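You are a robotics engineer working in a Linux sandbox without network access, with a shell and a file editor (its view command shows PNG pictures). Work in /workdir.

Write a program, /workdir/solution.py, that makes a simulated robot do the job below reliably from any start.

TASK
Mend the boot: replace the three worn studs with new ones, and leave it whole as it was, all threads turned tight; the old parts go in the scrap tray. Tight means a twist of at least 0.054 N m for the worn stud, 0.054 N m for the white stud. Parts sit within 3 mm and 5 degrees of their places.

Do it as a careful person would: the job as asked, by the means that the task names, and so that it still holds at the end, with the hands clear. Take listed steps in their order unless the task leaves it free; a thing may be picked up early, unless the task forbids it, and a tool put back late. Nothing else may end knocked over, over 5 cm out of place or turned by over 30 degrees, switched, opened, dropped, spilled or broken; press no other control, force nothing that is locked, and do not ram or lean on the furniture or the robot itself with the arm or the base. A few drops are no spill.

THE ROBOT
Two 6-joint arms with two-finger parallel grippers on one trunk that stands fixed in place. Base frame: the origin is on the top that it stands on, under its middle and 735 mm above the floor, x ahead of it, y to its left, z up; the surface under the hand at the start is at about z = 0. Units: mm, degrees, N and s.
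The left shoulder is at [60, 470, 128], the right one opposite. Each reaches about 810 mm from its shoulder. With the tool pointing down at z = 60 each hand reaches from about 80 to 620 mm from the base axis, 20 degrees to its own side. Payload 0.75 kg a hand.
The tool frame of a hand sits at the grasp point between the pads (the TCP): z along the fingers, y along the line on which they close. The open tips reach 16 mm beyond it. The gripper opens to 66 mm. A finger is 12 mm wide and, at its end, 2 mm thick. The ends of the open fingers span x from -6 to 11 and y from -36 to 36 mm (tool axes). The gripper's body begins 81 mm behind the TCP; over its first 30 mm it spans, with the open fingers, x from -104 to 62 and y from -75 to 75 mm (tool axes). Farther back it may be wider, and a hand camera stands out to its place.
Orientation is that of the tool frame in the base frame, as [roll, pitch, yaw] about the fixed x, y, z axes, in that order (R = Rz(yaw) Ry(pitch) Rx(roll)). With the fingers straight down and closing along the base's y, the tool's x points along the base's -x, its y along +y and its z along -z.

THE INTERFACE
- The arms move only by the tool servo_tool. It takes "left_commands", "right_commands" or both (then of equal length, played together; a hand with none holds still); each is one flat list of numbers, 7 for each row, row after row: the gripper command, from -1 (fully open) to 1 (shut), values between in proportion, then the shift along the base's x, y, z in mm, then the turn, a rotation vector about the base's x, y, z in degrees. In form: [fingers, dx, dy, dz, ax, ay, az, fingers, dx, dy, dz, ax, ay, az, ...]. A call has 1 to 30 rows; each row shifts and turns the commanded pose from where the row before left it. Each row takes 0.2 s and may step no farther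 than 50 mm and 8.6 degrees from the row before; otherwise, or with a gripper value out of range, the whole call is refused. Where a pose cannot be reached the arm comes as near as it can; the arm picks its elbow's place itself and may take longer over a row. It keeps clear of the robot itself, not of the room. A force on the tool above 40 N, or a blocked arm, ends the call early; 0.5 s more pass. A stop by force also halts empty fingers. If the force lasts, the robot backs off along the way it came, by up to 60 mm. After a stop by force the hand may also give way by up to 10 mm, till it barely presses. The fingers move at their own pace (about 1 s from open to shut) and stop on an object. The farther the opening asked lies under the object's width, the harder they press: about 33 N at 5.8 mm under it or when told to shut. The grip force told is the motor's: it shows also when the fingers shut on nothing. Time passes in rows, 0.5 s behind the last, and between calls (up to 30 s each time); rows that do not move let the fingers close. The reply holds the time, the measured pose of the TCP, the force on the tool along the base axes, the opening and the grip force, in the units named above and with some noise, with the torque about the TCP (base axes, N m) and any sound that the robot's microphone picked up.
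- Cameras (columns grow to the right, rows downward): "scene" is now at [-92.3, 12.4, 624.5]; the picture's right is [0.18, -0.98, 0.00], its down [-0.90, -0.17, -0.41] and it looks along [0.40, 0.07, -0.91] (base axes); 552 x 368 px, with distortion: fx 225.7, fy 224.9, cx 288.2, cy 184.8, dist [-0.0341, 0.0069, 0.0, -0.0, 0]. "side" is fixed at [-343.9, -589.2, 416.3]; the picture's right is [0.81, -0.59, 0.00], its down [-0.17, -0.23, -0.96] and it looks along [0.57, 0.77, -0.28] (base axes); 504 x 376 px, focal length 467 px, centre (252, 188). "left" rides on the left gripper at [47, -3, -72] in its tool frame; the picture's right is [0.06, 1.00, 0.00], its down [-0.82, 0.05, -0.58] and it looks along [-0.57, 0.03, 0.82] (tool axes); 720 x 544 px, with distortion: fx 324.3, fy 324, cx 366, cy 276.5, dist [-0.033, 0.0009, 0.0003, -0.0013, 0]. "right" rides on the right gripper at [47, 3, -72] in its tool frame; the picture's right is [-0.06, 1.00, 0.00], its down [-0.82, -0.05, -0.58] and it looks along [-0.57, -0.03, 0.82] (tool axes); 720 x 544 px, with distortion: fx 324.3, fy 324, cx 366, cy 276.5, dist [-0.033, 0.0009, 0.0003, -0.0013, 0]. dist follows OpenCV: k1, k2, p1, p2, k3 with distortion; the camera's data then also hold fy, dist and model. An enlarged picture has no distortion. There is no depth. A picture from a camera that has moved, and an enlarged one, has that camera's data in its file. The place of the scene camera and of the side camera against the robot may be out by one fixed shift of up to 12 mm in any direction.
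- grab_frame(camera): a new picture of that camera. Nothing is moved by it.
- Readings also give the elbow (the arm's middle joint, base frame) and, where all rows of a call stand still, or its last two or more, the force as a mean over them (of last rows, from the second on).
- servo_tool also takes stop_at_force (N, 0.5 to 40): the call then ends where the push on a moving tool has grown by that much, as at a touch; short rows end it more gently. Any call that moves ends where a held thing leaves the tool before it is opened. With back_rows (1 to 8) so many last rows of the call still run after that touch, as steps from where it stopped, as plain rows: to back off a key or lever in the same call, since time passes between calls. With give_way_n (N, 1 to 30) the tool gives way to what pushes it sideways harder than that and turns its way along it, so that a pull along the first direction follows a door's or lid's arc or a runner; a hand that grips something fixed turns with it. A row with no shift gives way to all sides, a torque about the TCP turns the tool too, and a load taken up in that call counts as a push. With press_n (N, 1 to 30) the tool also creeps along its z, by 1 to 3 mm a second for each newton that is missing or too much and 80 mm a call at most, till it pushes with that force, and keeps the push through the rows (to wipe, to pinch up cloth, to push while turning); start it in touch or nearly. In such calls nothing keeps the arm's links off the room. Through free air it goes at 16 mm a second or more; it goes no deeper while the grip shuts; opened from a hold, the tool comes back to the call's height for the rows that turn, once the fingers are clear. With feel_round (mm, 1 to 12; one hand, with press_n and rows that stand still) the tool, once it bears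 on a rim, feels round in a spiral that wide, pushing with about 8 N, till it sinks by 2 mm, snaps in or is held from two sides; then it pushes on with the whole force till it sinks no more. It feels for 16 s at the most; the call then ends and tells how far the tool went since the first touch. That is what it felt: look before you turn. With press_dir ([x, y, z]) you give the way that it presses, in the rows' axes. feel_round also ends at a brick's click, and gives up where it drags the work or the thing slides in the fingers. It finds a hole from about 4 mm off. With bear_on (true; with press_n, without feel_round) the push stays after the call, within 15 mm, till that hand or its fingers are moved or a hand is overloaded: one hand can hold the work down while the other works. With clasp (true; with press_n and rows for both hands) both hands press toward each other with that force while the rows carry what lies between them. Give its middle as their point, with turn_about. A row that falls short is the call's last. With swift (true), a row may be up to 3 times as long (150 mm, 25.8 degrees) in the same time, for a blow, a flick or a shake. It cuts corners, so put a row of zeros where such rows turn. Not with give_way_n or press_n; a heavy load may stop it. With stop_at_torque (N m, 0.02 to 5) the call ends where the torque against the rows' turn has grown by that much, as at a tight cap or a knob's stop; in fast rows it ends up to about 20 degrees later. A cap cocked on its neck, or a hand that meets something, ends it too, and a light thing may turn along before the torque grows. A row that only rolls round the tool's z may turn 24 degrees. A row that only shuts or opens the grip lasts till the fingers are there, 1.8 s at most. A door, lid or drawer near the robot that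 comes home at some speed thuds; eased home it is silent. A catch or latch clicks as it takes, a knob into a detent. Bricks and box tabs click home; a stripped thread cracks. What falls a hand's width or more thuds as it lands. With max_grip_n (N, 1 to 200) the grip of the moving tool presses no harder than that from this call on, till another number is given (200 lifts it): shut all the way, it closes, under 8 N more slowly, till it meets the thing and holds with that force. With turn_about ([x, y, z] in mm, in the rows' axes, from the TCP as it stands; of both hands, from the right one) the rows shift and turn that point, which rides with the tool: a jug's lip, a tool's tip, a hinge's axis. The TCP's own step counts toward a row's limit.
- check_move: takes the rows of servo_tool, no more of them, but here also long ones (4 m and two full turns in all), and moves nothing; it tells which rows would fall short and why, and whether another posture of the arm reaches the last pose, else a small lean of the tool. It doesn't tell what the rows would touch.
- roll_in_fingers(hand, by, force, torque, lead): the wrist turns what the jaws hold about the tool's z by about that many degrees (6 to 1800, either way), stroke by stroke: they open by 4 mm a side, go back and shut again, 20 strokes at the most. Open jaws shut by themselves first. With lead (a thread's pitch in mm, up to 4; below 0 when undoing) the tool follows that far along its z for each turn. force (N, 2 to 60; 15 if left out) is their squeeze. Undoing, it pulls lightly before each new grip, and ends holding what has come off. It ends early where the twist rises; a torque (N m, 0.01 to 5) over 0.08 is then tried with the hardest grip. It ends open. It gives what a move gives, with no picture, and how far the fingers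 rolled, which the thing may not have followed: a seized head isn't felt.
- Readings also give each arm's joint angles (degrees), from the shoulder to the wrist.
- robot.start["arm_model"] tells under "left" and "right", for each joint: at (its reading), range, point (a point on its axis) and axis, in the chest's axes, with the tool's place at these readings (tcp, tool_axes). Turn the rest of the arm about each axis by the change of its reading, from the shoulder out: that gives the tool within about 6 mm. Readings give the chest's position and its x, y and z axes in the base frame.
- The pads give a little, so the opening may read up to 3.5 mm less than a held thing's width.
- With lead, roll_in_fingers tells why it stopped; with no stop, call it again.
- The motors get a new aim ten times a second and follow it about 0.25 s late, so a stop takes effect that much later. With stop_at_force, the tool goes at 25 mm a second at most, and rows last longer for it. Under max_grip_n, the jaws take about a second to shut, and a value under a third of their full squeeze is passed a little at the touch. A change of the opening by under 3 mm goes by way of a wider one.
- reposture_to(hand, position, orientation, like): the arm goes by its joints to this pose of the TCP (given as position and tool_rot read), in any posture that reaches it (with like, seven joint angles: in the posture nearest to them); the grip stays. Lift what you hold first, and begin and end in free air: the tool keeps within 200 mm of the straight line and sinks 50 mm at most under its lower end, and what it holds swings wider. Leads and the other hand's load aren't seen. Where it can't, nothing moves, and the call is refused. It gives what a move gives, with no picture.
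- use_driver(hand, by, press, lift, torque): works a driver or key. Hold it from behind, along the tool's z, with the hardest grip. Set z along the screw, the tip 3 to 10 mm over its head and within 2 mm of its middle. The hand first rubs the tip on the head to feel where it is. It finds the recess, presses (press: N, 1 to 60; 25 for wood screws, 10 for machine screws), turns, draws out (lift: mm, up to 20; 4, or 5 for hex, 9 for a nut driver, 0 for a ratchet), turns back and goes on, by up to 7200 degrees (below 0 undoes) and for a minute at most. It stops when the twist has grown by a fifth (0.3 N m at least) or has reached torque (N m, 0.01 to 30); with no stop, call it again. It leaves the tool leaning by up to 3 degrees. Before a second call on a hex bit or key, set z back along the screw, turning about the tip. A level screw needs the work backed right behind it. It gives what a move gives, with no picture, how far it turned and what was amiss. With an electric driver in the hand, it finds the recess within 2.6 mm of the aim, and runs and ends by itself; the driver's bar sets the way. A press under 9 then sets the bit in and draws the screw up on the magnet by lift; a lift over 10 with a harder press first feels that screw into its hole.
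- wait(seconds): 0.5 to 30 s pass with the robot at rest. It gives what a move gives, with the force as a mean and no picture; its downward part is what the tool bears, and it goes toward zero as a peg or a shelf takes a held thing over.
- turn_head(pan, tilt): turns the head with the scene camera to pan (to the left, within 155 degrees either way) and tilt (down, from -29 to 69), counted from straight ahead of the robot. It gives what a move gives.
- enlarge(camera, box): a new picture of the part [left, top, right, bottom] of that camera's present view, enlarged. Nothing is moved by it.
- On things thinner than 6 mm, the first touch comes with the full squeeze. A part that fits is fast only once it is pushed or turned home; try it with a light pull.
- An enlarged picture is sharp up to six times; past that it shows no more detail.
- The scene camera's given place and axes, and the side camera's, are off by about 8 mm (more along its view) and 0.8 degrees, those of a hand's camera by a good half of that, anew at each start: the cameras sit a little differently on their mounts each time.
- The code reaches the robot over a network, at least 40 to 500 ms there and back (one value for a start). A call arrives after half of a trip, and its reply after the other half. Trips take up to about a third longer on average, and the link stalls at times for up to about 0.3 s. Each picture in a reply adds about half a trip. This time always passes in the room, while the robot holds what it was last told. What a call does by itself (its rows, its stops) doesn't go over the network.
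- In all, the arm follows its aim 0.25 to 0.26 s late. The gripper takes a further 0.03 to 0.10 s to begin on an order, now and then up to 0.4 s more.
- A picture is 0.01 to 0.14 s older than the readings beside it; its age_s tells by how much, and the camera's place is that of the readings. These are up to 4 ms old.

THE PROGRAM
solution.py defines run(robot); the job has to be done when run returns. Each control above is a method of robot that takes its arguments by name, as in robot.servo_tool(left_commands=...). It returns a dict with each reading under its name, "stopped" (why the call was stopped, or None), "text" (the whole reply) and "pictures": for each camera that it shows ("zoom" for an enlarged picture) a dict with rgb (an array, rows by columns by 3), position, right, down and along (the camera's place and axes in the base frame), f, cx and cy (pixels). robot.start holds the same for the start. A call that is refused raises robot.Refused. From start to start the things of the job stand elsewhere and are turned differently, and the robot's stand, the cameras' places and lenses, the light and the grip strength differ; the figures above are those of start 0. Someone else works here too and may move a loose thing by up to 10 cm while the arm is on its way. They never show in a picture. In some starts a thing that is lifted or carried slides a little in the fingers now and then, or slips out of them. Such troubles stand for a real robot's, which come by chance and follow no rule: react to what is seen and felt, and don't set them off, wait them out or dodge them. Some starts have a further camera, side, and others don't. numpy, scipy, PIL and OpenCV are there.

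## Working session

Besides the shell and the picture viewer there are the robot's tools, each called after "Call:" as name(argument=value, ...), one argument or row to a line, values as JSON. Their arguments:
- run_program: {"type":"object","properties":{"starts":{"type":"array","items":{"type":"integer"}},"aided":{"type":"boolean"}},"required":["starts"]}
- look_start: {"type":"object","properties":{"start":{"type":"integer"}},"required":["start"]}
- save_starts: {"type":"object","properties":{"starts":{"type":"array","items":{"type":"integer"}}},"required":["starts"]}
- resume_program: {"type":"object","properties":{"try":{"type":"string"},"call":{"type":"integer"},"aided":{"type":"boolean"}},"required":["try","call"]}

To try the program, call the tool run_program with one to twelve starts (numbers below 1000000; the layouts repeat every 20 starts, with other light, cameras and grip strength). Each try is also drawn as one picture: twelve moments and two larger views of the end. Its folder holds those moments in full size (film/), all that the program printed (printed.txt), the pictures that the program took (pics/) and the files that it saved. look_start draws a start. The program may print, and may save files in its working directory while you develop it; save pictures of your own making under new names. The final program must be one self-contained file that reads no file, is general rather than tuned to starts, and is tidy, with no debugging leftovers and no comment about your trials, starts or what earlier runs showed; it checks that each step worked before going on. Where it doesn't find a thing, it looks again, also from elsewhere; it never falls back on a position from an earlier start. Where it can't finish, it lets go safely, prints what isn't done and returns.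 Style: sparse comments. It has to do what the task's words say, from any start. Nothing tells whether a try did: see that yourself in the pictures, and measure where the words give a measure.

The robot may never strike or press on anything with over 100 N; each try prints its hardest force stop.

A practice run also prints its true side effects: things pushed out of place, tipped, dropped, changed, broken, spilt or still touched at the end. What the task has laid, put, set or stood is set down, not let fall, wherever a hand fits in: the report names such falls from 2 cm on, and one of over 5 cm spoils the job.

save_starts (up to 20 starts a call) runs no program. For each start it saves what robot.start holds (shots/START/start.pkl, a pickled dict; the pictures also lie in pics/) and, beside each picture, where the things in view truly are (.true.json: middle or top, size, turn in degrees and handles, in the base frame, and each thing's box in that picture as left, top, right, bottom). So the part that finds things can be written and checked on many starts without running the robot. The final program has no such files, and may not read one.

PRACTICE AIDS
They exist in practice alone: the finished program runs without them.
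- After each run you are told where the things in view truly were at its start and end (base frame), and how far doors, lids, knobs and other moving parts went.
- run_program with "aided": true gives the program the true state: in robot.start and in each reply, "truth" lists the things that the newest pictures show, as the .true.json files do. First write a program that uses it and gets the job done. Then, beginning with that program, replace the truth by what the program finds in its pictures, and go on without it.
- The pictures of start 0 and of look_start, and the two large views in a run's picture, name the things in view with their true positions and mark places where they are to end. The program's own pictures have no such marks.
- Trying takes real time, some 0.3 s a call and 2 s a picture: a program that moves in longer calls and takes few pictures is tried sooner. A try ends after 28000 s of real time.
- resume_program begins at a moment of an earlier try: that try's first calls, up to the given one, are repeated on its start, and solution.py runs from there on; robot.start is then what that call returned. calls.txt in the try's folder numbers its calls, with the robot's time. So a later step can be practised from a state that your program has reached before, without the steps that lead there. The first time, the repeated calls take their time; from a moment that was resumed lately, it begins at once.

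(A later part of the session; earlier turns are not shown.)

```bash
cd /workdir/runs; for d in 022_*; do echo "=== $d"; grep -nE "HELD" $d/printed.txt | cut -c1-160 | head -30 ; done | head -150
```

```text
=== 022_start0
86:      HELD 128.3 w 15.4 slide,tilt (np.float64(-0.2), 1) [180.14  15.78 160.11]
93:      HELD 137.2 w 15.4 slide,tilt (np.float64(1.6), 24) [164.74 306.78 207.31]
94:      HELD 139.4 w 15.4 slide,tilt (np.float64(0.7), 16) [164.64 309.18 113.21]
98:      HELD 142.6 w 15.4 slide,tilt (np.float64(2.0), 24) [164.04 308.88 204.71]
99:      HELD 145.2 w 15.4 slide,tilt (np.float64(-1.1), 1) [165.94 201.28 243.21]
104:      HELD 149.0 w 15.4 slide,tilt (np.float64(2.5), 29) [152.94 314.88 207.71]
105:      HELD 151.2 w 15.4 slide,tilt (np.float64(0.9), 20) [152.94 316.38 113.11]
109:      HELD 154.4 w 15.4 slide,tilt (np.float64(1.7), 29) [152.84 316.48 204.91]
110:      HELD 157.0 w 15.4 slide,tilt (np.float64(-0.4), 1) [165.94 200.38 243.91]
115:      HELD 160.8 w 15.4 slide,tilt (np.float64(2.2), 29) [152.94 314.58 207.41]
116:      HELD 163.1 w 15.4 slide,tilt (np.float64(1.6), 20) [153.04 316.48 113.81]
120:      HELD 166.3 w 15.4 slide,tilt (np.float64(2.3), 28) [152.64 316.58 204.51]
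121:      HELD 168.9 w 15.4 slide,tilt (np.float64(-1.2), 1) [166.14 199.68 244.11]
126:      HELD 172.7 w 15.4 slide,tilt (np.float64(2.0), 29) [152.84 315.88 207.21]
127:      HELD 174.9 w 15.4 slide,tilt (np.float64(1.2), 20) [152.34 316.48 113.41]
131:      HELD 178.1 w 15.4 slide,tilt (np.float64(2.5), 29) [151.04 316.38 204.71]
132:      HELD 180.7 w 15.4 slide,tilt (np.float64(-1.4), 1) [165.14 200.78 242.91]
136:      HELD 187.6 w 15.4 slide,tilt (np.float64(1.2), 11) [154.04 315.28  55.11]
216:      HELD 328.3 w 15.4 slide,tilt (np.float64(0.1), 2) [127.85 -42.21 160.99]
223:      HELD 337.0 w 15.4 slide,tilt (np.float64(1.5), 19) [163.65 282.09 206.49]
224:      HELD 339.2 w 15.4 slide,tilt (np.float64(0.8), 12) [165.15 282.99 115.29]
228:      HELD 342.5 w 15.4 slide,tilt (np.float64(0.1), 2) [166.15 281.79  57.99]
283:      HELD 439.2 w 15.4 slide,tilt (np.float64(-0.1), 3) [129.76 145.75 163.67]
290:      HELD 446.8 w 15.4 slide,tilt (np.float64(2.8), 27) [137.16 288.85 205.87]
291:      HELD 449.1 w 15.4 slide,tilt (np.float64(2.1), 18) [137.86 290.05 114.07]
295:      HELD 452.3 w 15.4 slide,tilt (np.float64(2.8), 26) [137.26 289.85 202.87]
296:      HELD 454.7 w 15.4 slide,tilt (np.float64(0.0), 1) [162.56 198.35 239.77]
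301:      HELD 458.9 w 15.4 slide,tilt (np.float64(3.0), 27) [140.86 293.95 204.97]
302:      HELD 461.1 w 15.4 slide,tilt (np.float64(2.1), 18) [141.16 293.95 114.97]
306:      HELD 464.2 w 15.4 slide,tilt (np.float64(2.8), 27) [140.66 293.75 202.87]
=== 022_start11
86:      HELD 167.6 w 15.3 slide,tilt (np.float64(-0.3), 1) [190.83 -47.94 163.02]
93:      HELD 176.8 w 15.3 slide,tilt (np.float64(2.3), 17) [158.43 252.96 206.72]
94:      HELD 179.2 w 15.3 slide,tilt (np.float64(2.3), 9) [157.63 252.76 117.32]
98:      HELD 182.8 w 15.3 slide,tilt (np.float64(2.6), 17) [159.03 255.66 205.02]
99:      HELD 185.2 w 15.3 slide,tilt (np.float64(2.1), 2) [184.53 195.56 242.42]
104:      HELD 189.0 w 15.3 slide,tilt (np.float64(3.2), 18) [156.03 256.66 210.52]
105:      HELD 191.4 w 15.3 slide,tilt (np.float64(2.7), 10) [156.03 256.06 118.62]
109:      HELD 195.2 w 15.3 slide,tilt (np.float64(3.2), 18) [155.33 257.86 206.52]
110:      HELD 197.8 w 15.3 slide,tilt (np.float64(1.8), 0) [182.53 199.36 241.12]
115:      HELD 201.9 w 15.3 slide,tilt (np.float64(2.8), 18) [156.03 256.96 211.12]
116:      HELD 204.3 w 15.3 slide,tilt (np.float64(2.8), 10) [156.33 255.56 118.72]
120:      HELD 208.1 w 15.3 slide,tilt (np.float64(3.5), 18) [155.73 258.76 204.82]
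121:      HELD 210.7 w 15.3 slide,tilt (np.float64(1.5), 0) [180.63 198.06 241.82]
126:      HELD 214.9 w 15.3 slide,tilt (np.float64(2.9), 17) [155.93 256.16 210.32]
127:      HELD 217.3 w 15.3 slide,tilt (np.float64(2.3), 11) [156.13 256.76 118.22]
131:      HELD 221.1 w 15.3 slide,tilt (np.float64(2.9), 18) [157.13 257.76 207.22]
132:      HELD 223.7 w 15.3 slide,tilt (np.float64(1.6), 0) [182.83 199.46 240.92]
217:      HELD 400.5 w 15.3 slide,tilt (np.float64(-0.5), 2) [ 138.58 -109.08  163.97]
255:      HELD 467.2 w 15.3 slide,tilt (np.float64(-0.4), 1) [189.23 -49.68 166.59]
262:      HELD 474.9 w 15.3 slide,tilt (np.float64(2.1), 3) [178.73 209.82 210.09]
345:      HELD 664.7 w 15.3 slide,tilt (np.float64(-0.2), 2) [139.97  81.54 163.22]
352:      HELD 673.2 w 15.3 slide,tilt (np.float64(1.0), 11) [153.27 228.84 207.02]
353:      HELD 675.6 w 15.3 slide,tilt (np.float64(1.0), 4) [155.07 231.84 113.32]
381:      HELD 727.1 w 15.3 slide,tilt (np.float64(-1.4), 3) [ 151.91 -313.56   54.17]
386:      HELD 735.5 w 15.3 slide,tilt (np.float64(0.7), 5) [141.62  76.85 205.2 ]
391:      HELD 740.0 w 15.3 slide,tilt (np.float64(0.9), 1) [141.33  80.16 169.49]
403:      HELD 779.8 w 15.3 slide,tilt (np.float64(-1.4), 0) [139.57  80.11 156.21]
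499:      HELD 962.8 w 15.3 slide,tilt (np.float64(-0.7), 2) [ 155.03 -266.24   49.85]
504:      HELD 967.4 w 15.3 slide,tilt (np.float64(-3.2), 1) [ 152.97 -269.39  201.41]
509:      HELD 975.1 w 15.3 slide,tilt (np.float64(0.3), 1) [ 138.94 -106.88  169.89]
=== 022_start15
86:      HELD 136.6 w 15.4 slide,tilt (np.float64(0.6), 1) [239.96  10.26 161.16]
150:      HELD 277.0 w 15.4 slide,tilt (np.float64(-0.2), 1) [187.81 -49.2  165.54]
157:      HELD 285.6 w 15.4 slide,tilt (np.float64(1.4), 8) [206.71 249.4  207.94]
158:      HELD 287.9 w 15.4 slide,tilt (np.float64(1.1), 2) [207.41 251.   117.74]
216:      HELD 398.6 w 15.4 slide,tilt (np.float64(-0.1), 3) [189.58 139.77 164.33]
250:      HELD 457.7 w 15.4 slide,tilt (np.float64(0.2), 1) [ 202.56 -257.91   52.62]
255:      HELD 462.3 w 15.4 slide,tilt (np.float64(3.0), 1) [ 197.8  -263.5   201.39]
289:      HELD 532.7 w 15.4 slide,tilt (np.float64(0.1), 1) [238.99   8.44 164.87]
306:      HELD 549.2 w 15.4 slide,tilt (np.float64(-2.1), 4) [189.73 137.51 161.61]
308:      HELD 562.8 w 15.4 slide,tilt (np.float64(-2.1), 0) [189.43 139.01 150.71]
388:      HELD 689.9 w 15.4 slide,tilt (np.float64(-0.8), 2) [ 203.5  -211.48   55.54]
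485:      HELD 844.9 w 15.4 slide,tilt (np.float64(-0.4), 1) [ 202.7  -166.64   53.22]
490:      HELD 849.3 w 15.4 slide,tilt (np.float64(1.8), 1) [ 196.81 -169.47  201.36]
495:      HELD 858.2 w 15.4 slide,tilt (np.float64(-0.6), 1) [239.79   9.28 170.97]
=== 022_start16
114:      HELD 259.8 w 15.4 slide,tilt (np.float64(0.9), 0) [332.81 -36.84 161.91]
121:      HELD 266.9 w 15.4 slide,tilt (np.float64(0.7), 10) [291.31 261.76 206.81]
132:      HELD 285.2 w 15.4 slide,tilt (np.float64(2.8), 10) [316.81 244.56 242.91]
151:      HELD 315.3 w 15.4 slide,tilt (np.float64(2.6), 14) [291.11 264.26  34.71]
205:      HELD 408.8 w 15.4 slide,tilt (np.float64(0.3), 2) [282.28 -97.1  163.27]
260:      HELD 498.6 w 15.4 slide,tilt (np.float64(1.1), 0) [330.7  -34.95 163.22]
266:      HELD 504.5 w 15.4 slide,tilt (np.float64(2.1), 11) [320.4  226.55 204.42]
324:      HELD 598.7 w 15.4 slide,tilt (np.float64(-0.4), 2) [282.6   93.08 160.97]
331:      HELD 609.5 w 15.4 slide,tilt (np.float64(2.2), 2) [294.4  226.38 115.57]
359:      HELD 650.4 w 15.4 slide,tilt (np.float64(-0.6), 2) [ 294.88 -258.26   54.68]
364:      HELD 658.0 w 15.4 slide,tilt (np.float64(2.9), 6) [286.97  85.03 205.96]
369:      HELD 662.0 w 15.4 slide,tilt (np.float64(1.6), 2) [284.37  87.8  173.87]
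381:      HELD 678.8 w 15.4 slide,tilt (np.float64(-2.2), 0) [281.    90.03 155.2 ]
476:      HELD 817.0 w 15.4 slide,tilt (np.float64(0.3), 1) [ 293.97 -300.73   52.83]
481:      HELD 821.2 w 15.4 slide,tilt (np.float64(-1.9), 1) [ 291.8  -305.77  200.7 ]
486:      HELD 829.1 w 15.4 slide,tilt (np.float64(2.0), 1) [281.46 -96.22 174.48]
575:      HELD 951.1 w 15.4 slide,tilt (np.float64(-0.5), 1) [ 299.75 -206.86   51.2 ]
580:      HELD 960.5 w 15.4 slide,tilt (np.float64(1.7), 0) [334.42 -38.48 200.35]
=== 022_start22
86:      HELD 140.1 w 15.4 slide,tilt (np.float64(-0.5), 2) [278.86  13.16 160.43]
93:      HELD 148.7 w 15.4 slide,tilt (np.float64(-1.3), 7) [242.66 313.06 208.53]
94:      HELD 150.9 w 15.4 slide,tilt (np.float64(-0.4), 1) [243.66 312.46 117.53]
98:      HELD 154.0 w 15.4 slide,tilt (np.float64(-1.8), 7) [242.96 312.66 205.03]
99:      HELD 155.9 w 15.4 slide,tilt (np.float64(-1.0), 2) [267.06 293.16 242.93]
104:      HELD 159.1 w 15.4 slide,tilt (np.float64(-1.7), 7) [246.16 315.16 208.13]
105:      HELD 161.3 w 15.4 slide,tilt (np.float64(-1.1), 1) [246.06 315.76 116.83]
109:      HELD 164.4 w 15.4 slide,tilt (np.float64(-1.1), 7) [246.16 316.66 203.73]
110:      HELD 166.4 w 15.4 slide,tilt (np.float64(-0.4), 2) [270.16 296.06 244.53]
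115:      HELD 169.5 w 15.4 slide,tilt (np.float64(-1.8), 7) [245.76 318.66 209.03]
116:      HELD 171.7 w 15.4 slide,tilt (np.float64(-0.5), 1) [246.46 319.26 116.43]
120:      HELD 174.8 w 15.4 slide,tilt (np.float64(-1.2), 7) [245.76 320.76 203.63]
121:      HELD 176.7 w 15.4 slide,tilt (np.float64(-1.0), 2) [271.06 300.06 242.93]
126:      HELD 179.9 w 15.4 slide,tilt (np.float64(-1.2), 7) [245.86 318.76 209.63]
127:      HELD 182.1 w 15.4 slide,tilt (np.float64(-0.7), 1) [245.56 318.46 117.23]
131:      HELD 185.2 w 15.4 slide,tilt (np.float64(-1.7), 7) [245.76 320.76 205.13]
132:      HELD 187.2 w 15.4 slide,tilt (np.float64(-0.7), 2) [270.86 299.76 243.23]
190:      HELD 307.5 w 15.4 slide,tilt (np.float64(-0.1), 1) [226.96 -45.28 163.37]
254:      HELD 416.4 w 15.4 slide,tilt (np.float64(0.6), 3) [228.66 143.48 163.28]
288:      HELD 468.9 w 15.4 slide,tilt (np.float64(-0.0), 1) [ 238.62 -249.53   52.21]
301:      HELD 491.4 w 15.4 slide,tilt (np.float64(2.2), 0) [277.88  11.81 160.41]
306:      HELD 516.2 w 15.7 slide,tilt (np.float64(2.0), 1) [278.22  10.27 160.23]
334:      HELD 532.9 w 15.4 slide,tilt (np.float64(1.7), 1) [278.88  13.53 158.86]
360:      HELD 574.0 w 15.4 slide,tilt (np.float64(1.0), 2) [278.99  13.02 166.63]
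465:      HELD 723.0 w 15.4 slide,tilt (np.float64(0.5), 2) [ 239.84 -202.39   56.13]
483:      HELD 745.9 w 15.4 slide,tilt (np.float64(-1.6), 0) [226.81 -44.98 155.05]
562:      HELD 855.1 w 15.4 slide,tilt (np.float64(0.2), 1) [ 239.51 -156.99   53.51]
567:      HELD 863.3 w 15.4 slide,tilt (np.float64(5.4), 1) [279.84  10.7  208.76]
=== 022_start43
85:      HELD 129.9 w 15.3 slide,tilt (np.float64(-0.0), 2) [230.94  13.37 162.1 ]
92:      HELD 138.9 w 15.3 slide,tilt (np.float64(1.2), 19) [187.14 303.77 207.  ]
93:      HELD 141.1 w 15.3 slide,tilt (np.float64(0.8), 13) [187.64 305.97 114.3 ]
97:      HELD 144.4 w 15.3 slide,tilt (np.float64(1.5), 20) [185.94 308.07 203.2 ]
98:      HELD 146.6 w 15.3 slide,tilt (np.float64(0.3), 0) [213.44 240.07 241.4 ]
103:      HELD 150.0 w 15.3 slide,tilt (np.float64(1.2), 20) [186.04 305.17 206.9 ]
104:      HELD 152.3 w 15.3 slide,tilt (np.float64(0.7), 13) [185.64 306.37 115.1 ]
108:      HELD 155.5 w 15.3 slide,tilt (np.float64(1.6), 21) [183.74 308.17 202.2 ]
109:      HELD 157.7 w 15.3 slide,tilt (np.float64(0.7), 1) [209.04 239.57 240.8 ]
114:      HELD 161.2 w 15.3 slide,tilt (np.float64(1.8), 21) [183.14 304.27 205.4 ]
115:      HELD 163.5 w 15.3 slide,tilt (np.float64(1.6), 13) [184.14 305.77 114.  ]
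119:      HELD 166.7 w 15.3 slide,tilt (np.float64(1.5), 21) [183.14 307.97 203.1 ]
120:      HELD 168.9 w 15.3 slide,tilt (np.float64(0.5), 1) [209.34 240.97 240.6 ]
125:      HELD 172.4 w 15.3 slide,tilt (np.float64(1.5), 20) [184.64 304.67 205.2 ]
126:      HELD 174.6 w 15.3 slide,tilt (np.float64(1.2), 13) [185.34 306.97 113.6 ]
130:      HELD 177.9 w 15.3 slide,tilt (np.float64(2.1), 21) [183.24 309.07 202.7 ]
131:      HELD 180.1 w 15.3 slide,tilt (np.float64(0.3), 1) [208.64 238.87 240.4 ]
215:      HELD 336.4 w 15.3 slide,tilt (np.float64(-0.5), 3) [178.63 -45.58 165.63]
221:      HELD 344.1 w 15.3 slide,tilt (np.float64(1.0), 14) [209.33 307.92 206.53]
222:      HELD 346.4 w 15.3 slide,tilt (np.float64(0.6), 7) [208.93 307.92 113.63]
226:      HELD 349.5 w 15.3 slide,tilt (np.float64(0.6), 14) [207.43 310.52 203.13]
227:      HELD 351.7 w 15.3 slide,tilt (np.float64(0.3), 0) [210.13 230.62 241.53]
232:      HELD 355.2 w 15.3 slide,tilt (np.float64(0.8), 14) [209.43 308.12 208.43]
233:      HELD 357.4 w 15.3 slide,tilt (np.float64(0.8), 7) [209.03 308.22 114.83]
```

```bash
cd /workdir/runs; sed -n 237,300p 022_start7/printed.txt | cut -c1-260
```

```text
checkpoint 6 time 456.2

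== step None [(None, False), ('new', True), ('new', True), (None, False), (None, False), ('new', True)]
look right stud block [-0.12 -0.04  0.31 -0.77 -0.47  4.44] 0.96 -> [-0.12 -0.04  1.15] [-1.09 -2.68  4.28]
      pic 32
   colour [  0.  -47.1] new [0.   0.16 0.41] [0.   0.19 0.47] 1.95
   colour [0. 0.] new [-0.05  0.13  0.39] [-0.04  0.21  0.52] 1.84
   colour [ 0.  47.1] new [-0.01  0.15  0.41] [0.03 0.24 0.55] 1.92
fetch [  0.  -47.1   0. ] 60.0 0 65.88
look right stud block [ 3.03 -0.19 -1.88 -0.09 -0.13  0.44] 0.98 -> [ 2.91 -0.23 -0.73] [-1.18 -2.81  4.72]
      pic 33
   colour [  0.  -47.1] new [0.06 0.23 0.56] [0.13 0.37 0.71] 2.19
   settled 1 [-1.09 -1.05 -2.27 -0.15  0.13 -0.11]
look right stud block [ 0.61 -0.3   0.36  0.21  0.04  0.1 ] 0.94 -> [ 3.52 -0.53 -0.38] [-0.97 -2.78  4.81]
      pic 34
   settled 1 [-0.8  -0.25 -1.32 -0.06  0.04 -0.  ]
look right stud block [ 0.05  0.33 -0.23  0.33  0.08  0.3 ] 0.91 -> [ 3.57 -0.2  -0.61] [-0.62 -2.72  5.11]
      pic 35
   settled 2 [-0.65  0.22 -0.39  0.03 -0.04  0.01]
closed 15.4 16.9 [-0.15 -0.28 -0.49 -0.16 -0.16  0.01] 1.0 0.0 [('white', [247.0, -255.0, 31.0], -90.0, 0)]
      HELD 491.1 w 15.4 slide,tilt (np.float64(0.4), 1) [ 249.37 -256.6    51.39]
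   push 8.0 9.9 15.4
checkpoint 7 time 493.2

== step ('right', 'new') [(None, False), ('new', True), ('new', True), (None, False), (None, False), ('new', True)]
      HELD 495.9 w 15.4 slide,tilt (np.float64(3.6), 1) [ 243.7  -257.2   200.64]
   load (np.float64(2.25), 0) [-0.28 -0.14  0.54 -0.05  0.58 -0.26] 0.8 [ 1.08  0.14 19.21] 0.5
look right boot [ 0.18  0.48 -0.37 -0.07  0.2   0.36] 0.94 -> [0.18 0.48 0.47] [-0.48 -1.99  0.19]
      pic 36
   colour [ 29. -32.] None [-0.1  -0.11 -0.19] [ 0.49  0.33 -0.44] -0.39
   settled 2 [-0.39 -0.24  2.93  0.47 -0.33 -0.06]
   load (np.float64(2.25), 0) [-0.13 -0.16  0.13 -0.09  0.19 -0.42] 0.79 [ 0.96  0.16 19.61] 0.1
look right boot [-0.08 -0.07  0.28  0.01 -0.02  0.12] 0.92 -> [0.1  0.41 0.75] [-0.46 -2.01  0.31]
      pic 37
   STOP stopped in row 5 (right hand): the force on the tool passed its limit at 40 N (the readings are from after the stop); the commanded pose is now the measured one
TROUBLE: the right arm was stopped in row 5 (right hand): the force on the tool passed its limit at 40 N (the readings are from after the stop); the commanded pose is now the measured one
      run:458 > work:444 > advance:414 > start_thread:307 > settle:306 > move:235
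      at 509.4 [285.8    9.51 161.95] [('white', [247.0, -161.0, 31.0], -90.0, 0), ('white', [286.0, -48.0, 140.0], -90.0, 0), ('white', [228.0, 10.0, 140.0], -90.0, 0), ('white', [247.0, -208.0, 31.0], -90.0, 0), ('white', [286.0, 10.0, 147.0], -25.0, 1), ('w
checkpoint 8 time 509.4
   push 8.0 3.3 15.4
   push 8.0 1.6 15.4
look right boot [ 0.38 -0.8  -0.18 -0.06  0.45 -0.65] 0.91 -> [ 0.48 -0.39  0.57] [-0.53 -1.56 -0.33]
      pic 38
   colour [-23. -90.] None [0.09 0.09 0.06] [ 0.63  0.49 -0.21] -0.0
   colour [ 29. -90.] new [0.6  0.65 0.66] [0.36 0.41 0.43] 1.02
   colour [-29. -32.] new [0.7  0.75 0.76] [0.8  0.87 0.91] 1.1
   colour [ 29. -32.] None [0.67 0.74 0.76] [0.54 0.63 0.68] 1.06
   KIND boot [ 29. -32.   0.] None -> new
   colour [-21.5  98. ] None [-0.02 -0.02 -0.05] [ 0.49  0.31 -0.45] -0.11
   colour [21.5 98. ] new [0.72 0.78 0.77] [0.72 0.81 0.84] 1.12

== step None [(None, False), ('new', True), ('new', True), ('new', False), (None, False), ('new', True)]
look left boot [ 0.75  0.32  0.64 -0.5   0.32 -1.08] 0.88 -> [0.96 3.34 3.02] [-0.54  3.59 -2.08]
      pic 39
   colour [ 29. -32.] new [0.67 0.7  0.68] [0.65 0.67 0.65] 1.14
   settled 1 [ 1.53 -0.37  2.48 -0.22 -0.07  0.46]
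look left boot [-0.21 -0.09  0.42  0.09 -0.08  0.28] 0.91 -> [0.76 3.25 3.44] [-0.45  3.51 -1.8 ]
      pic 40
   settled 1 [ 1.14 -0.39 -1.14  0.11 -0.02  0.31]
look left boot [-0.41  0.33  0.28  0.03  0.04  0.26] 0.93 -> [0.35 3.58 3.72] [-0.44  3.55 -1.54]
      pic 41
   settled 7 [ 0.55 -0.12  1.58 -0.49 -0.16  0.31]
closed 15.4 17.0 [ 0.35 -0.22  1.18 -0.49 -0.16  0.41] 8.0 4.3 [('white', [286.0, 10.0, 145.0], -22.0, 0)]
stroke 257 5.0 15.4 0.01 [-0.78 -0.2   3.01] 560.4 [('white', [286.0, 10.0, 146.0], -126.0, 1)]
```

```bash
cd /workdir/runs; sed -n 352,450p 022_start9/printed.txt | cut -c1-260
```

```text
checkpoint 8 time 616.7

== step None [(None, False), ('new', True), ('new', True), (None, False), (None, False), ('new', True)]
look right stud block [-2.39  0.71  0.39 -0.46 -1.29  0.58] 0.97 -> [-1.39 -0.1   0.08] [-1.72 -3.64 -1.6 ]
      pic 49
   colour [  0.  -47.1] new [-0.02  0.15  0.36] [-0.04  0.1   0.32] 1.81
   colour [0. 0.] new [-0.06  0.13  0.35] [-0.05  0.16  0.41] 1.71
   colour [ 0.  47.1] new [-0.01  0.15  0.38] [-0.    0.18  0.4 ] 1.76
fetch [  0.  -47.1   0. ] 57.0 0 66.45
look right stud block [ 1.06  0.04 -2.28  0.05 -0.03  0.54] 0.87 -> [-0.34 -0.07 -2.2 ] [-1.65 -3.67 -1.07]
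      pic 50
   colour [  0.  -47.1] new [0.02 0.2  0.5 ] [0.11 0.38 0.69] 2.08
   settled 1 [-1.33 -0.67 -1.6   0.05 -0.03 -0.02]
look right stud block [ 0.38 -0.08  0.33  0.21  0.17  0.26] 0.85 -> [ 0.04 -0.15 -1.87] [-1.43 -3.5  -0.81]
      pic 51
   settled 1 [-0.81  0.71 -1.43  0.14 -0.26 -0.27]
look right stud block [0.77 0.75 0.32 0.24 0.   0.15] 0.82 -> [ 0.81  0.6  -1.55] [-1.18 -3.5  -0.67]
      pic 52
   settled 3 [ 0.6   0.48 -1.15  0.07 -1.03  1.6 ]
closed 15.2 21.0 [ 0.2  -0.12 -1.05 -0.05 -0.84  1.5 ] 1.0 0.0 [('white', [297.0, -254.0, 31.0], -90.0, 0)]
      HELD 646.9 w 15.2 slide,tilt (np.float64(-0.2), 1) [ 296.21 -256.3    51.35]
   push 8.0 9.3 15.2
checkpoint 9 time 648.8

== step ('right', 'new') [(None, False), ('new', True), ('new', True), (None, False), (None, False), ('new', True)]
      HELD 651.3 w 15.2 slide,tilt (np.float64(1.7), 1) [ 293.09 -259.92  201.19]
      HELD 654.2 w 15.2 slide,tilt (np.float64(0.8), 8) [336.79   4.18 206.29]
   load (np.float64(-2.25), 0) [ 0.43 -0.12 -0.59 -0.47  1.82  0.66] 0.81 [-0.15  0.12 16.37] 2.1
look right boot [-1.2   1.42 -0.71  0.24 -0.26 -1.01] 0.86 -> [-0.21  0.61 -1.02] [-1.07 -2.57 -3.19]
      pic 53
   colour [ 29. -32.] None [-0.13 -0.15 -0.19] [ 0.48  0.3  -0.51] -0.33
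      HELD 658.8 w 15.2 slide,tilt (np.float64(1.3), 3) [335.09   5.41 168.88]
   settled 5 [-0.07  0.77  2.89 -0.7  -0.3   0.14]
   load (np.float64(-2.25), 0) [ 0.39 -0.11 -0.58 -0.38  1.8   0.15] 0.73 [-0.11  0.11 16.36] 2.1
look right boot [ 0.3  -0.06  0.15  0.06 -0.21  0.24] 0.83 -> [ 0.09  0.55 -0.87] [-1.01 -2.79 -2.96]
      pic 54
   settled 3 [ 0.23  1.06 -0.08 -0.28 -0.26  0.09]
   load (np.float64(-1.5), 0) [ 0.36  0.09 -0.17  0.23  0.88 -0.5 ] 0.74 [ 0.   -0.09 16.71] 1.2
look right boot [0.18 0.06 0.34 0.06 0.09 0.05] 0.8 -> [ 0.27  0.62 -0.52] [-0.95 -2.69 -2.91]
      pic 55
   settled 7 [-0.15  0.64 -0.27 -0.27 -0.38  0.2 ]
   push -8.8 -1.6 15.2
   push -7.2 0.0 15.2
pressed [-0.55  0.34 -2.17 -0.52 -0.26  0.21] [('white', [336.0, 10.0, 145.0], -58.0, 0)]
stroke -70 4.41 15.2 0.01 [-0.95  0.31  7.88] 686.8 [('white', [336.0, 10.0, 145.0], -128.0, 0)]
   push 8.0 0.2 15.2
checkpoint 10 time 690.2

== step None [(None, False), ('new', True), ('new', True), ('new', False), (None, False), ('new', True)]
look left boot [-3.9  -0.99 -0.39 -0.44 -0.59  2.25] 0.88 -> [ 1.68 -3.    1.2 ] [ 2.79 -3.24  1.96]
      pic 56
   colour [ 29. -32.] new [0.61 0.65 0.69] [0.63 0.67 0.67] 1.02
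   settled 1 [-1.86 -0.07  2.5  -0.18  0.11 -0.24]
look left boot [ 0.01  0.28 -0.71 -0.07 -0.04 -0.27] 0.88 -> [ 1.69 -2.72  0.49] [ 2.71 -3.29  1.7 ]
      pic 57
   settled 3 [ 0.13 -0.35  1.61  0.12 -0.53  0.02]
look left boot [ 0.43 -0.18  0.44 -0.26  0.24 -0.28] 0.8 -> [ 2.12 -2.9   0.94] [ 2.44 -3.05  1.42]
      pic 58
   settled 0 [-0.3  -0.16  1.16  0.39 -0.77  0.29]
closed 15.2 19.7 [-0.8   0.14  1.86  0.45 -0.69  0.29] 22.05 4.41 [('white', [336.0, 10.0, 145.0], -128.0, 0)]
stroke 310 5.0 15.2 -0.02 [-0.31  0.08  2.64] 716.7 [('white', [335.0, 10.0, 146.0], -178.0, 1)]
   push 8.0 5.8 15.2
      HELD 719.6 w 15.2 slide,tilt (np.float64(0.1), 2) [335.22   7.7  168.64]
   push 8.0 10.2 15.2
checkpoint 11 time 721.3

== step ('left', 'new') [(None, False), ('new', True), ('new', True), (None, False), (None, False), ('new', True)]
   load (np.float64(0.75), 0) [-0.75 -0.04  1.07 -0.03 -0.3   0.18] 0.74 [ 0.62  0.04 12.71] -0.6
look left boot [-1.61  4.    0.61 -0.12  0.15  1.06] 0.58 -> [0.51 1.09 1.55] [ 2.35 -2.87  2.48]
      pic 59
   colour [-21.5  98. ] None [-0.16 -0.16 -0.16] [-0.11 -0.12 -0.16] -0.15
TROUBLE: a seat of the boot does not hold what it should
      run:458 > work:444 > advance:414 > start_thread:305 > hover:141
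      at 727.1 [285.11 139.29 194.05] [('white', [297.0, -161.0, 31.0], -90.0, 0), ('white', [336.0, -48.0, 140.0], -90.0, 0), ('white', [278.0, 10.0, 140.0], -90.0, 0), ('white', [297.0, -208.0, 31.0], -90.0, 0), ('white', [289.0, 140.0, 187.0], 95.0, 1), ('w
checkpoint 12 time 727.1
   push 8.0 11.7 15.2
   push 8.0 13.3 15.2
   load (np.float64(0.0), 0) [-0.91  0.04  1.52  0.14  1.27 -1.19] 0.59 [ 0.71 -0.04 11.53] 1.0
look left boot [ 3.95 -3.39 -0.29  0.42  1.15 -0.07] 1.0 -> [ 4.46 -2.29  1.26] [ 2.79 -1.74  2.37]
      pic 60
   colour [-23. -90.] None [0.1  0.09 0.08] [ 0.55  0.4  -0.29] 0.09
   colour [ 29. -90.] new [0.58 0.6  0.58] [0.5  0.51 0.49] 0.81
   colour [-29. -32.] new [0.68 0.71 0.69] [0.69 0.72 0.7 ] 0.96
   colour [ 29. -32.] None [-0.02 -0.04 -0.12] [ 0.37  0.22 -0.33] -0.35
   colour [-21.5  98. ] None [-0.09 -0.1  -0.17] [ 0.4   0.22 -0.43] -0.37
   colour [21.5 98. ] new [0.64 0.66 0.65] [0.6  0.63 0.64] 0.79

== step ('left', 'new') [(None, False), ('new', True), ('new', True), (None, False), (None, False), ('new', True)]
   load (np.float64(0.75), 0) [-0.7  -0.07  0.96 -0.01 -0.38 -0.06] 0.76 [ 0.57  0.07 12.82] -0.6
look left boot [-3.07  2.15  0.63 -0.11  0.    0.2 ] 0.55 -> [ 1.4  -0.14  1.88] [ 2.68 -1.73  2.57]
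      pic 61
   colour [-21.5  98. ] None [-0.2  -0.2  -0.21] [-0.13 -0.14 -0.2 ] -0.18
TROUBLE: a seat of the boot does not hold what it should
      run:458 > work:444 > advance:414 > start_thread:305 > hover:141
      at 737.5 [283.7  137.46 191.58] [('white', [297.0, -161.0, 31.0], -90.0, 0), ('white', [336.0, -48.0, 140.0], -90.0, 0), ('white', [278.0, 10.0, 140.0], -90.0, 0), ('white', [297.0, -208.0, 31.0], -90.0, 0), ('white', [287.0, 139.0, 185.0], 94.0, 1), ('w
checkpoint 13 time 737.5
   push 8.0 12.1 15.2
   push 8.0 14.1 15.2
   load (np.float64(0.0), 0) [-1.13  0.01  1.95  0.01  1.52 -0.97] 0.66 [ 0.92 -0.01 11.11] 1.2
```

```bash
cd /workdir/runs; python3 -c "
import cv2,numpy as np
a=[cv2.imread(f'022_start9/v0{n}.jpg') for n in (59,60)]+[cv2.imread(f'022_start7/v0{n}.jpg') for n in (36,37)]
cv2.imwrite('/workdir/pics/a.png',np.vstack([np.hstack(a[:2]),np.hstack(a[2:])]))
"; grep -n "" 022_start7/calls.txt | awk -F'[: ]' '{print}' | grep -nE " (49[0-9]|50[0-9]|51[0-5])\.[0-9]" | cut -c1-260 | head -40
```

```text
239:239:239 491.1 s servo_tool
240:240:240 493.2 s servo_tool
241:241:241 495.9 s servo_tool
242:242:242 499.5 s servo_tool
243:243:243 501.2 s servo_tool
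244:244:244 501.6 s grab_frame
245:245:245 504.1 s servo_tool
246:246:246 505.8 s servo_tool
247:247:247 506.2 s grab_frame
248:248:248 508.3 s servo_tool
249:249:249 509.4 s reposture_to
250:250:250 510.6 s reposture_to
251:251:251 512.3 s servo_tool
252:252:252 514.1 s servo_tool
253:253:253 515.4 s servo_tool
```

View /workdir/pics/a.png

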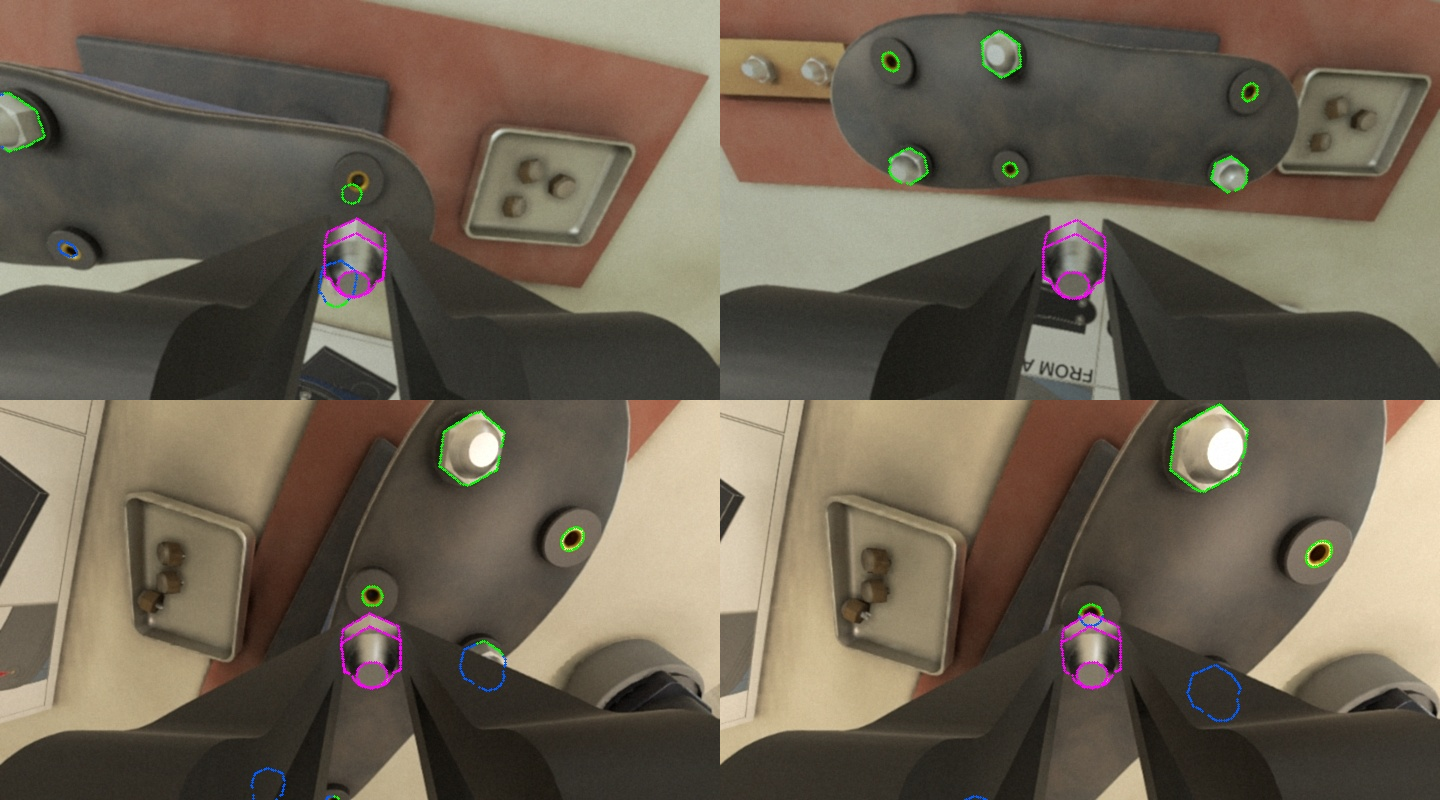

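```bash
cd /workdir/runs; for x in "0 141 158" "11 178 194" "11 305 322" "22 289 312" "43 139 156" "43 478 495" "9 176 192" "9 208 225"; do set -- $x; echo "=== $1"; sed -n $2,$3p 022_start$1/printed.txt | grep -v "pic \|colour" | cut -c1-200; done; grep -h "^checkpoint" 022_start0/printed.txt | head -4
```

```text
=== 0
checkpoint 2 time 198.4

== step None [('worn', True), ('new', True), ('new', True), (None, False), ('worn', True), ('new', True)]
look left boot [-0.66  0.85 -0.03 -0.6  -0.05  0.13] 0.95 -> [-9.82  0.43  2.18] [-1.15 -0.74 -0.3 ]
   settled 1 [-0.54  0.59 -2.78  0.07 -0.    0.1 ]
look left boot [ 0.24 -0.47  0.02  0.15  0.09 -0.06] 0.95 -> [-9.58 -0.04  2.2 ] [-0.99 -0.65 -0.36]
   settled 3 [-0.38  1.26  0.3  -0.96 -0.37  0.56]
look left boot [-0.01  0.25 -0.11  0.08  0.15  0.04] 0.81 -> [-9.59  0.21  2.09] [-0.91 -0.5  -0.32]
   unsettled [-0.57  1.41 -7.29 -0.13 -0.1   0.02] [[-0.11 -2.33 -0.55 -0.07 -0.33 -0.1 ]
 [ 0.21 -0.61 -0.07  0.12  0.03  0.33]]
TROUBLE: the left hand does not get to its place
      run:458 > work:444 > advance:416 > take_out:402 > unscrew:261 > regrip:237 > close_on:192 > settle:311
      at 232.6 [127.91 -44.19 155.09] [('white', [147.0, -161.0, 31.0], -90.0, 0), ('white', [186.0, -48.0, 140.0], -90.0, 0), ('white', [128.0, 10.0, 140.0], -90.0, 0), ('white', [147.0, -208.0, 31.0
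checkpoint 3 time 232.6
=== 11
look right boot [-0.12 -0.31 -0.07  0.03 -0.09  0.18] 0.78 -> [-0.33 -1.91 -1.55] [ 1.75 -1.21  2.91]
   settled 0 [ 0.51 -0.11 -0.25 -0.44  0.81 -0.68]
closed 15.3 20.0 [ 0.01  0.29 -0.05 -0.47  0.59 -0.38] -10.18 3.3 [('worn ', [134.0, -98.0, 141.0], 20.0, 0)]
stroke 300 4.14 15.3 -0.01 [-0.14 -0.63  4.16] 317.9 [('worn ', [134.0, -98.0, 141.0], -41.0, 1)]
look left boot [ 0.48  0.51  1.94 -0.18  0.28 -0.65] 0.82 -> [ 3.11 -6.23  5.16] [-1.34  3.92  0.92]
   settled 6 [ 0.2  -0.97  1.41  1.43 -0.68  0.22]
look left boot [ 0.4  -0.3   0.31  0.05  0.19  0.26] 0.77 -> [ 3.51 -6.53  5.48] [-1.29  4.11  1.18]
   unsettled [-1.9  -2.77  2.39 -0.55  0.09  0.01] [[-0.09 -1.66 -0.73 -0.16 -0.03 -0.06]
 [ 0.22  0.29 -0.13  0.1   0.33  0.33]]
TROUBLE: the left hand does not get to its place
      run:458 > work:444 > advance:416 > take_out:402 > unscrew:261 > regrip:237 > close_on:190 > settle:311
      at 367.7 [ 141.31 -103.83  149.38] [('white', [147.0, -211.0, 31.0], -90.0, 0), ('white', [186.0, -98.0, 140.0], -90.0, 0), ('white', [128.0, -40.0, 140.0], -90.0, 0), ('white', [147.0, -258.0, 
checkpoint 3 time 367.7
=== 11
stroke 300 3.2 15.3 -0.05 [-0.    0.64  3.51] 582.5 [('worn ', [135.0, 90.0, 141.0], -16.0, 1)]
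stroke -300 3.2 29.2 -0.01 [-0.88 -0.17  4.01] 588.5 [('worn ', [135.0, 89.0, 141.0], -17.0, 0)]
   settled 0 [ 1.08  0.28 -0.71 -0.31  0.75 -0.32]
look left boot [ 0.26  0.15 -0.11  0.25  0.02 -0.16] 0.76 -> [ 0.74 -5.81  2.1 ] [-0.06  4.25  2.65]
   settled 5 [ 0.72 -0.07  0.1  -0.63  0.82  0.42]
closed 15.3 18.2 [ 0.42 -0.47 -0.1  -0.76  0.97  0.41] 14.09 3.2 [('worn ', [135.0, 89.0, 141.0], -17.0, 0)]
stroke 300 4.04 15.3 -0.06 [0.23 0.77 4.1 ] 602.3 [('worn ', [135.0, 90.0, 141.0], -76.0, 1)]
stroke -299 4.04 29.2 0.0 [-1.16  0.89  4.51] 608.5 [('worn ', [135.0, 89.0, 141.0], -76.0, 0)]
   settled 3 [ 1.02  1.03 -0.1  -0.42  0.74  0.94]
look left boot [-0.14  0.21  0.06  0.23 -0.12  0.04] 0.76 -> [ 0.6  -5.61  2.16] [0.16 4.12 2.7 ]
   unsettled [ 1.26  1.12 -1.26  0.14 -0.03  0.24] [[-0.22 -1.85 -0.73 -0.21 -0.06 -0.16]
 [ 0.22 -0.49 -0.07  0.11  0.13  0.2 ]]
TROUBLE: the left hand does not get to its place
      run:458 > work:444 > advance:416 > take_out:402 > unscrew:261 > regrip:237 > close_on:192 > settle:311
      at 632.9 [140.    81.89 153.56] [('white', [147.0, -211.0, 31.0], -90.0, 0), ('white', [186.0, -99.0, 140.0], -90.0, 0), ('white', [128.0, -41.0, 140.0], -90.0, 0), ('white', [147.0, -258.0, 31.
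checkpoint 8 time 632.9
=== 22
   push 8.0 10.5 15.4
checkpoint 7 time 470.7

== step ('right', 'new') [(None, False), ('new', True), ('new', True), (None, False), (None, False), ('new', True)]
   load (np.float64(0.75), 0) [-0.54 -0.09  0.96 -0.33  1.32  0.25] 0.79 [ 1.19  0.09 17.51] 1.0
look right boot [-0.73 -0.7  -0.28 -0.01  0.1   0.79] 0.99 -> [-0.73 -0.7  -4.13] [-3.6  -2.96  2.88]
   settled 5 [ 0.01  0.46  2.91 -1.36  0.77  0.39]
   load (np.float64(1.5), 0) [-0.33 -0.07  1.12 -0.29  1.05  0.03] 0.69 [ 1.    0.07 18.09] 0.8
look right boot [ 0.21 -0.1   0.34  0.04 -0.21  0.49] 0.97 -> [-0.52 -0.79 -3.79] [-3.55 -3.18  3.36]
      HELD 491.4 w 15.4 slide,tilt (np.float64(2.2), 0) [277.88  11.81 160.41]
   settled 10 [ 0.14 -0.17  2.96 -0.07 -0.42 -0.02]
   load (np.float64(1.5), 0) [ 0.19 -0.03 -0.48 -0.12  0.41 -0.07] 0.71 [ 0.5   0.03 19.68] 0.1
look right boot [-0.46  0.47 -0.09 -0.05  0.    0.38] 0.89 -> [-0.98 -0.33 -3.87] [-3.6  -3.19  3.74]
      HELD 516.2 w 15.7 slide,tilt (np.float64(2.0), 1) [278.22  10.27 160.23]
   unsettled [ 0.41  0.99  1.95 -0.37  0.67  0.1 ] [[-0.12 -1.63 -0.73 -0.15 -0.03 -0.16]
 [ 0.12  0.22 -0.37  0.11  0.25  0.08]]
TROUBLE: the right hand does not get to its place
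      run:458 > work:444 > advance:414 > start_thread:310 > settle:311
      at 516.2 [278.22  10.27 160.23] [('white', [247.0, -161.0, 31.0], -90.0, 0), ('white', [286.0, -49.0, 140.0], -90.0, 0), ('white', [229.0, 10.0, 140.0], -90.0, 0), ('white', [247.0, -208.0, 31.0
checkpoint 8 time 516.2
=== 43
checkpoint 2 time 195.8

== step None [('worn', True), ('new', True), ('new', True), (None, False), ('worn', True), ('new', True)]
look left boot [-0.43 -0.82  0.31 -0.59  0.21  0.43] 0.8 -> [-5.29 -2.46  0.51] [-0.61 -0.89  5.06]
   settled 3 [ 0.16 -0.82  2.39  0.41  0.39 -0.06]
look left boot [-0.06 -0.06 -0.23  0.16 -0.14 -0.12] 0.88 -> [-5.35 -2.52  0.28] [-0.46 -1.04  4.94]
   settled 1 [-0.47 -0.76  1.42 -0.28 -0.02 -0.03]
look left boot [-0.01  0.15 -0.05  0.12 -0.12 -0.13] 0.75 -> [-5.37 -2.37  0.23] [-0.35 -1.17  4.81]
   unsettled [-0.26 -0.21  4.37  0.21  0.06 -0.01] [[-0.2  -1.78 -0.73 -0.15 -0.03 -0.16]
 [ 0.1   0.   -0.37  0.29  0.33  0.13]]
TROUBLE: the left hand does not get to its place
      run:458 > work:444 > advance:416 > take_out:402 > unscrew:261 > regrip:237 > close_on:192 > settle:311
      at 229.3 [179.13 -46.17 148.53] [('white', [197.0, -161.0, 31.0], -90.0, 0), ('white', [236.0, -48.0, 140.0], -90.0, 0), ('white', [178.0, 10.0, 140.0], -90.0, 0), ('white', [197.0, -208.0, 31.0
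checkpoint 3 time 229.3
=== 43
fetch [0. 0. 0.] 126.0 0 38.19
look right stud block [-1.04 -0.86 -0.55  0.6   1.11  0.32] 0.95 -> [-0.8  -1.73  0.55] [-0.68 -0.91  4.82]
   settled 3 [-1.49  0.18 -1.95 -0.25 -1.18  0.75]
look right stud block [ 0.4   0.12 -0.04 -0.02  0.28  0.14] 0.96 -> [-0.4  -1.61  0.51] [-0.69 -0.63  4.96]
   settled 8 [-1.99  0.66 -0.31 -0.26 -0.57  0.63]
look right stud block [-0.23  0.48  0.39 -0.06  0.09  0.11] 0.95 -> [-0.63 -1.13  0.89] [-0.75 -0.54  5.07]
   unsettled [-2.88 -0.53 -0.79 -0.24  0.06  0.23] [[-0.12 -1.52 -0.55 -0.3  -0.03 -0.16]
 [ 0.22 -0.29 -0.07  0.04  0.28  0.33]]
TROUBLE: the right hand does not get to its place
      run:458 > work:444 > advance:422 > fetch:292 > close_on:192 > settle:311
      at 751.0 [ 195.17 -208.33   41.69] [('white', [197.0, -161.0, 31.0], -90.0, 0), ('white', [236.0, -47.0, 140.0], -90.0, 0), ('white', [178.0, 11.0, 140.0], -90.0, 0), ('white', [197.0, -208.0, 3
checkpoint 13 time 751.0
=== 9
   settled 0 [0.21 0.64 0.31 0.99 0.35 2.28]
closed 15.2 20.4 [-0.09 -0.06  0.01  0.89  0.25  2.3 ] 31.32 4.08 [('worn ', [284.0, -48.0, 141.0], -60.0, 0)]
stroke 55 4.23 15.2 -0.01 [-0.46  0.22  2.39] 319.8 [('worn ', [284.0, -48.0, 142.0], -5.0, 0)]
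stroke -60 4.23 29.3 0.03 [-1.04  3.27 -5.12] 324.6 [('worn ', [284.0, -48.0, 142.0], -5.0, 0)]
   settled 4 [ 0.49 -0.06  0.31  0.83  0.02 -0.04]
look left boot [-0.18  0.43 -0.18  0.11 -0.07 -0.02] 0.65 -> [ 1.51 -3.17  0.79] [ 2.86 -3.19  1.57]
   settled 1 [-0.03 -0.49  0.89  0.76  0.38 -0.06]
closed 15.6 18.4 [ 0.27 -0.49  1.49  0.75  0.29 -0.05] 24.38 4.23 [('worn ', [284.0, -48.0, 142.0], -5.0, 0)]
stroke 60 4.4 15.6 -0.04 [-0.55  0.63  1.  ] 337.0 [('worn ', [284.0, -48.0, 142.0], 55.0, 0)]
   push 8.0 0.1 15.6
stroke -60 4.4 29.3 0.01 [-0.1   3.27 -3.8 ] 343.1 [('worn ', [284.0, -48.0, 142.0], 56.0, 0)]
   unsettled [ 0.57 -0.09  3.99  0.1  -0.13  0.02] [[-0.13 -1.93 -0.73 -0.16 -0.03 -0.06]
 [ 0.22  0.05 -0.25  0.08  0.33  0.32]]
TROUBLE: the left hand does not get to its place
      run:458 > work:444 > advance:416 > take_out:402 > unscrew:261 > regrip:237 > close_on:190 > settle:311
      at 361.6 [284.71 -51.07 147.99] [('white', [297.0, -161.0, 31.0], -90.0, 0), ('white', [336.0, -48.0, 140.0], -90.0, 0), ('white', [278.0, 10.0, 140.0], -90.0, 0), ('white', [297.0, -208.0, 31.0
=== 9
look left boot [-0.15 -0.27  0.76  0.14 -0.25 -0.31] 0.72 -> [ 1.96 -3.16  2.05] [ 2.92 -2.68  2.08]
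   settled 1 [ 1.06 -0.06  0.8  -0.34 -0.22  0.08]
look left boot [-0.55 -0.23 -0.48  0.06 -0.37 -0.3 ] 0.65 -> [ 1.41 -3.39  1.57] [ 2.97 -3.05  1.79]
   settled 1 [ 0.31 -0.33  0.28 -0.4   0.67  0.32]
closed 15.6 20.9 [ 0.21 -0.33  0.38 -0.42  0.57  0.33] 24.49 4.4 [('worn ', [284.0, -48.0, 142.0], 56.0, 0)]
stroke 61 4.57 15.2 -0.05 [-0.59  0.28  2.76] 386.8 [('worn ', [284.0, -48.0, 142.0], 116.0, 0)]
   push 8.0 0.4 15.2
stroke -60 4.57 29.3 0.05 [-1.61  1.64 -0.24] 392.7 [('worn ', [284.0, -48.0, 142.0], 116.0, 0)]
   settled 7 [ 0.21 -0.03  1.28  0.02 -0.16 -0.18]
look left boot [ 0.05  0.09 -0.52  0.   -0.04  0.15] 0.66 -> [ 1.46 -3.3   1.05] [ 2.97 -3.09  1.94]
   unsettled [-0.04 -0.81  8.9  -0.51 -0.26 -0.01] [[-0.14 -2.01 -0.73 -0.06 -0.03 -0.11]
 [ 0.2  -0.03 -0.16  0.11  0.33  0.23]]
TROUBLE: the left hand does not get to its place
      run:458 > work:444 > advance:416 > take_out:402 > unscrew:261 > regrip:237 > close_on:192 > settle:311
      at 422.0 [283.86 -49.8  154.95] [('white', [297.0, -161.0, 31.0], -90.0, 0), ('white', [336.0, -48.0, 140.0], -90.0, 0), ('white', [278.0, 10.0, 140.0], -90.0, 0), ('white', [297.0, -208.0, 31.0
checkpoint 1 time 131.3
checkpoint 2 time 198.4
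checkpoint 3 time 232.6
checkpoint 4 time 331.1
```

```bash
cd /workdir/runs; cat 022_*/printed.txt | grep -E "^   settled" | awk '{print $2}' | sort -n | uniq -c
```

```text
    241 0
    268 1
    110 2
     52 3
     20 4
     25 5
     19 6
     10 7
      6 8
      7 9
      5 10
      3 11
```

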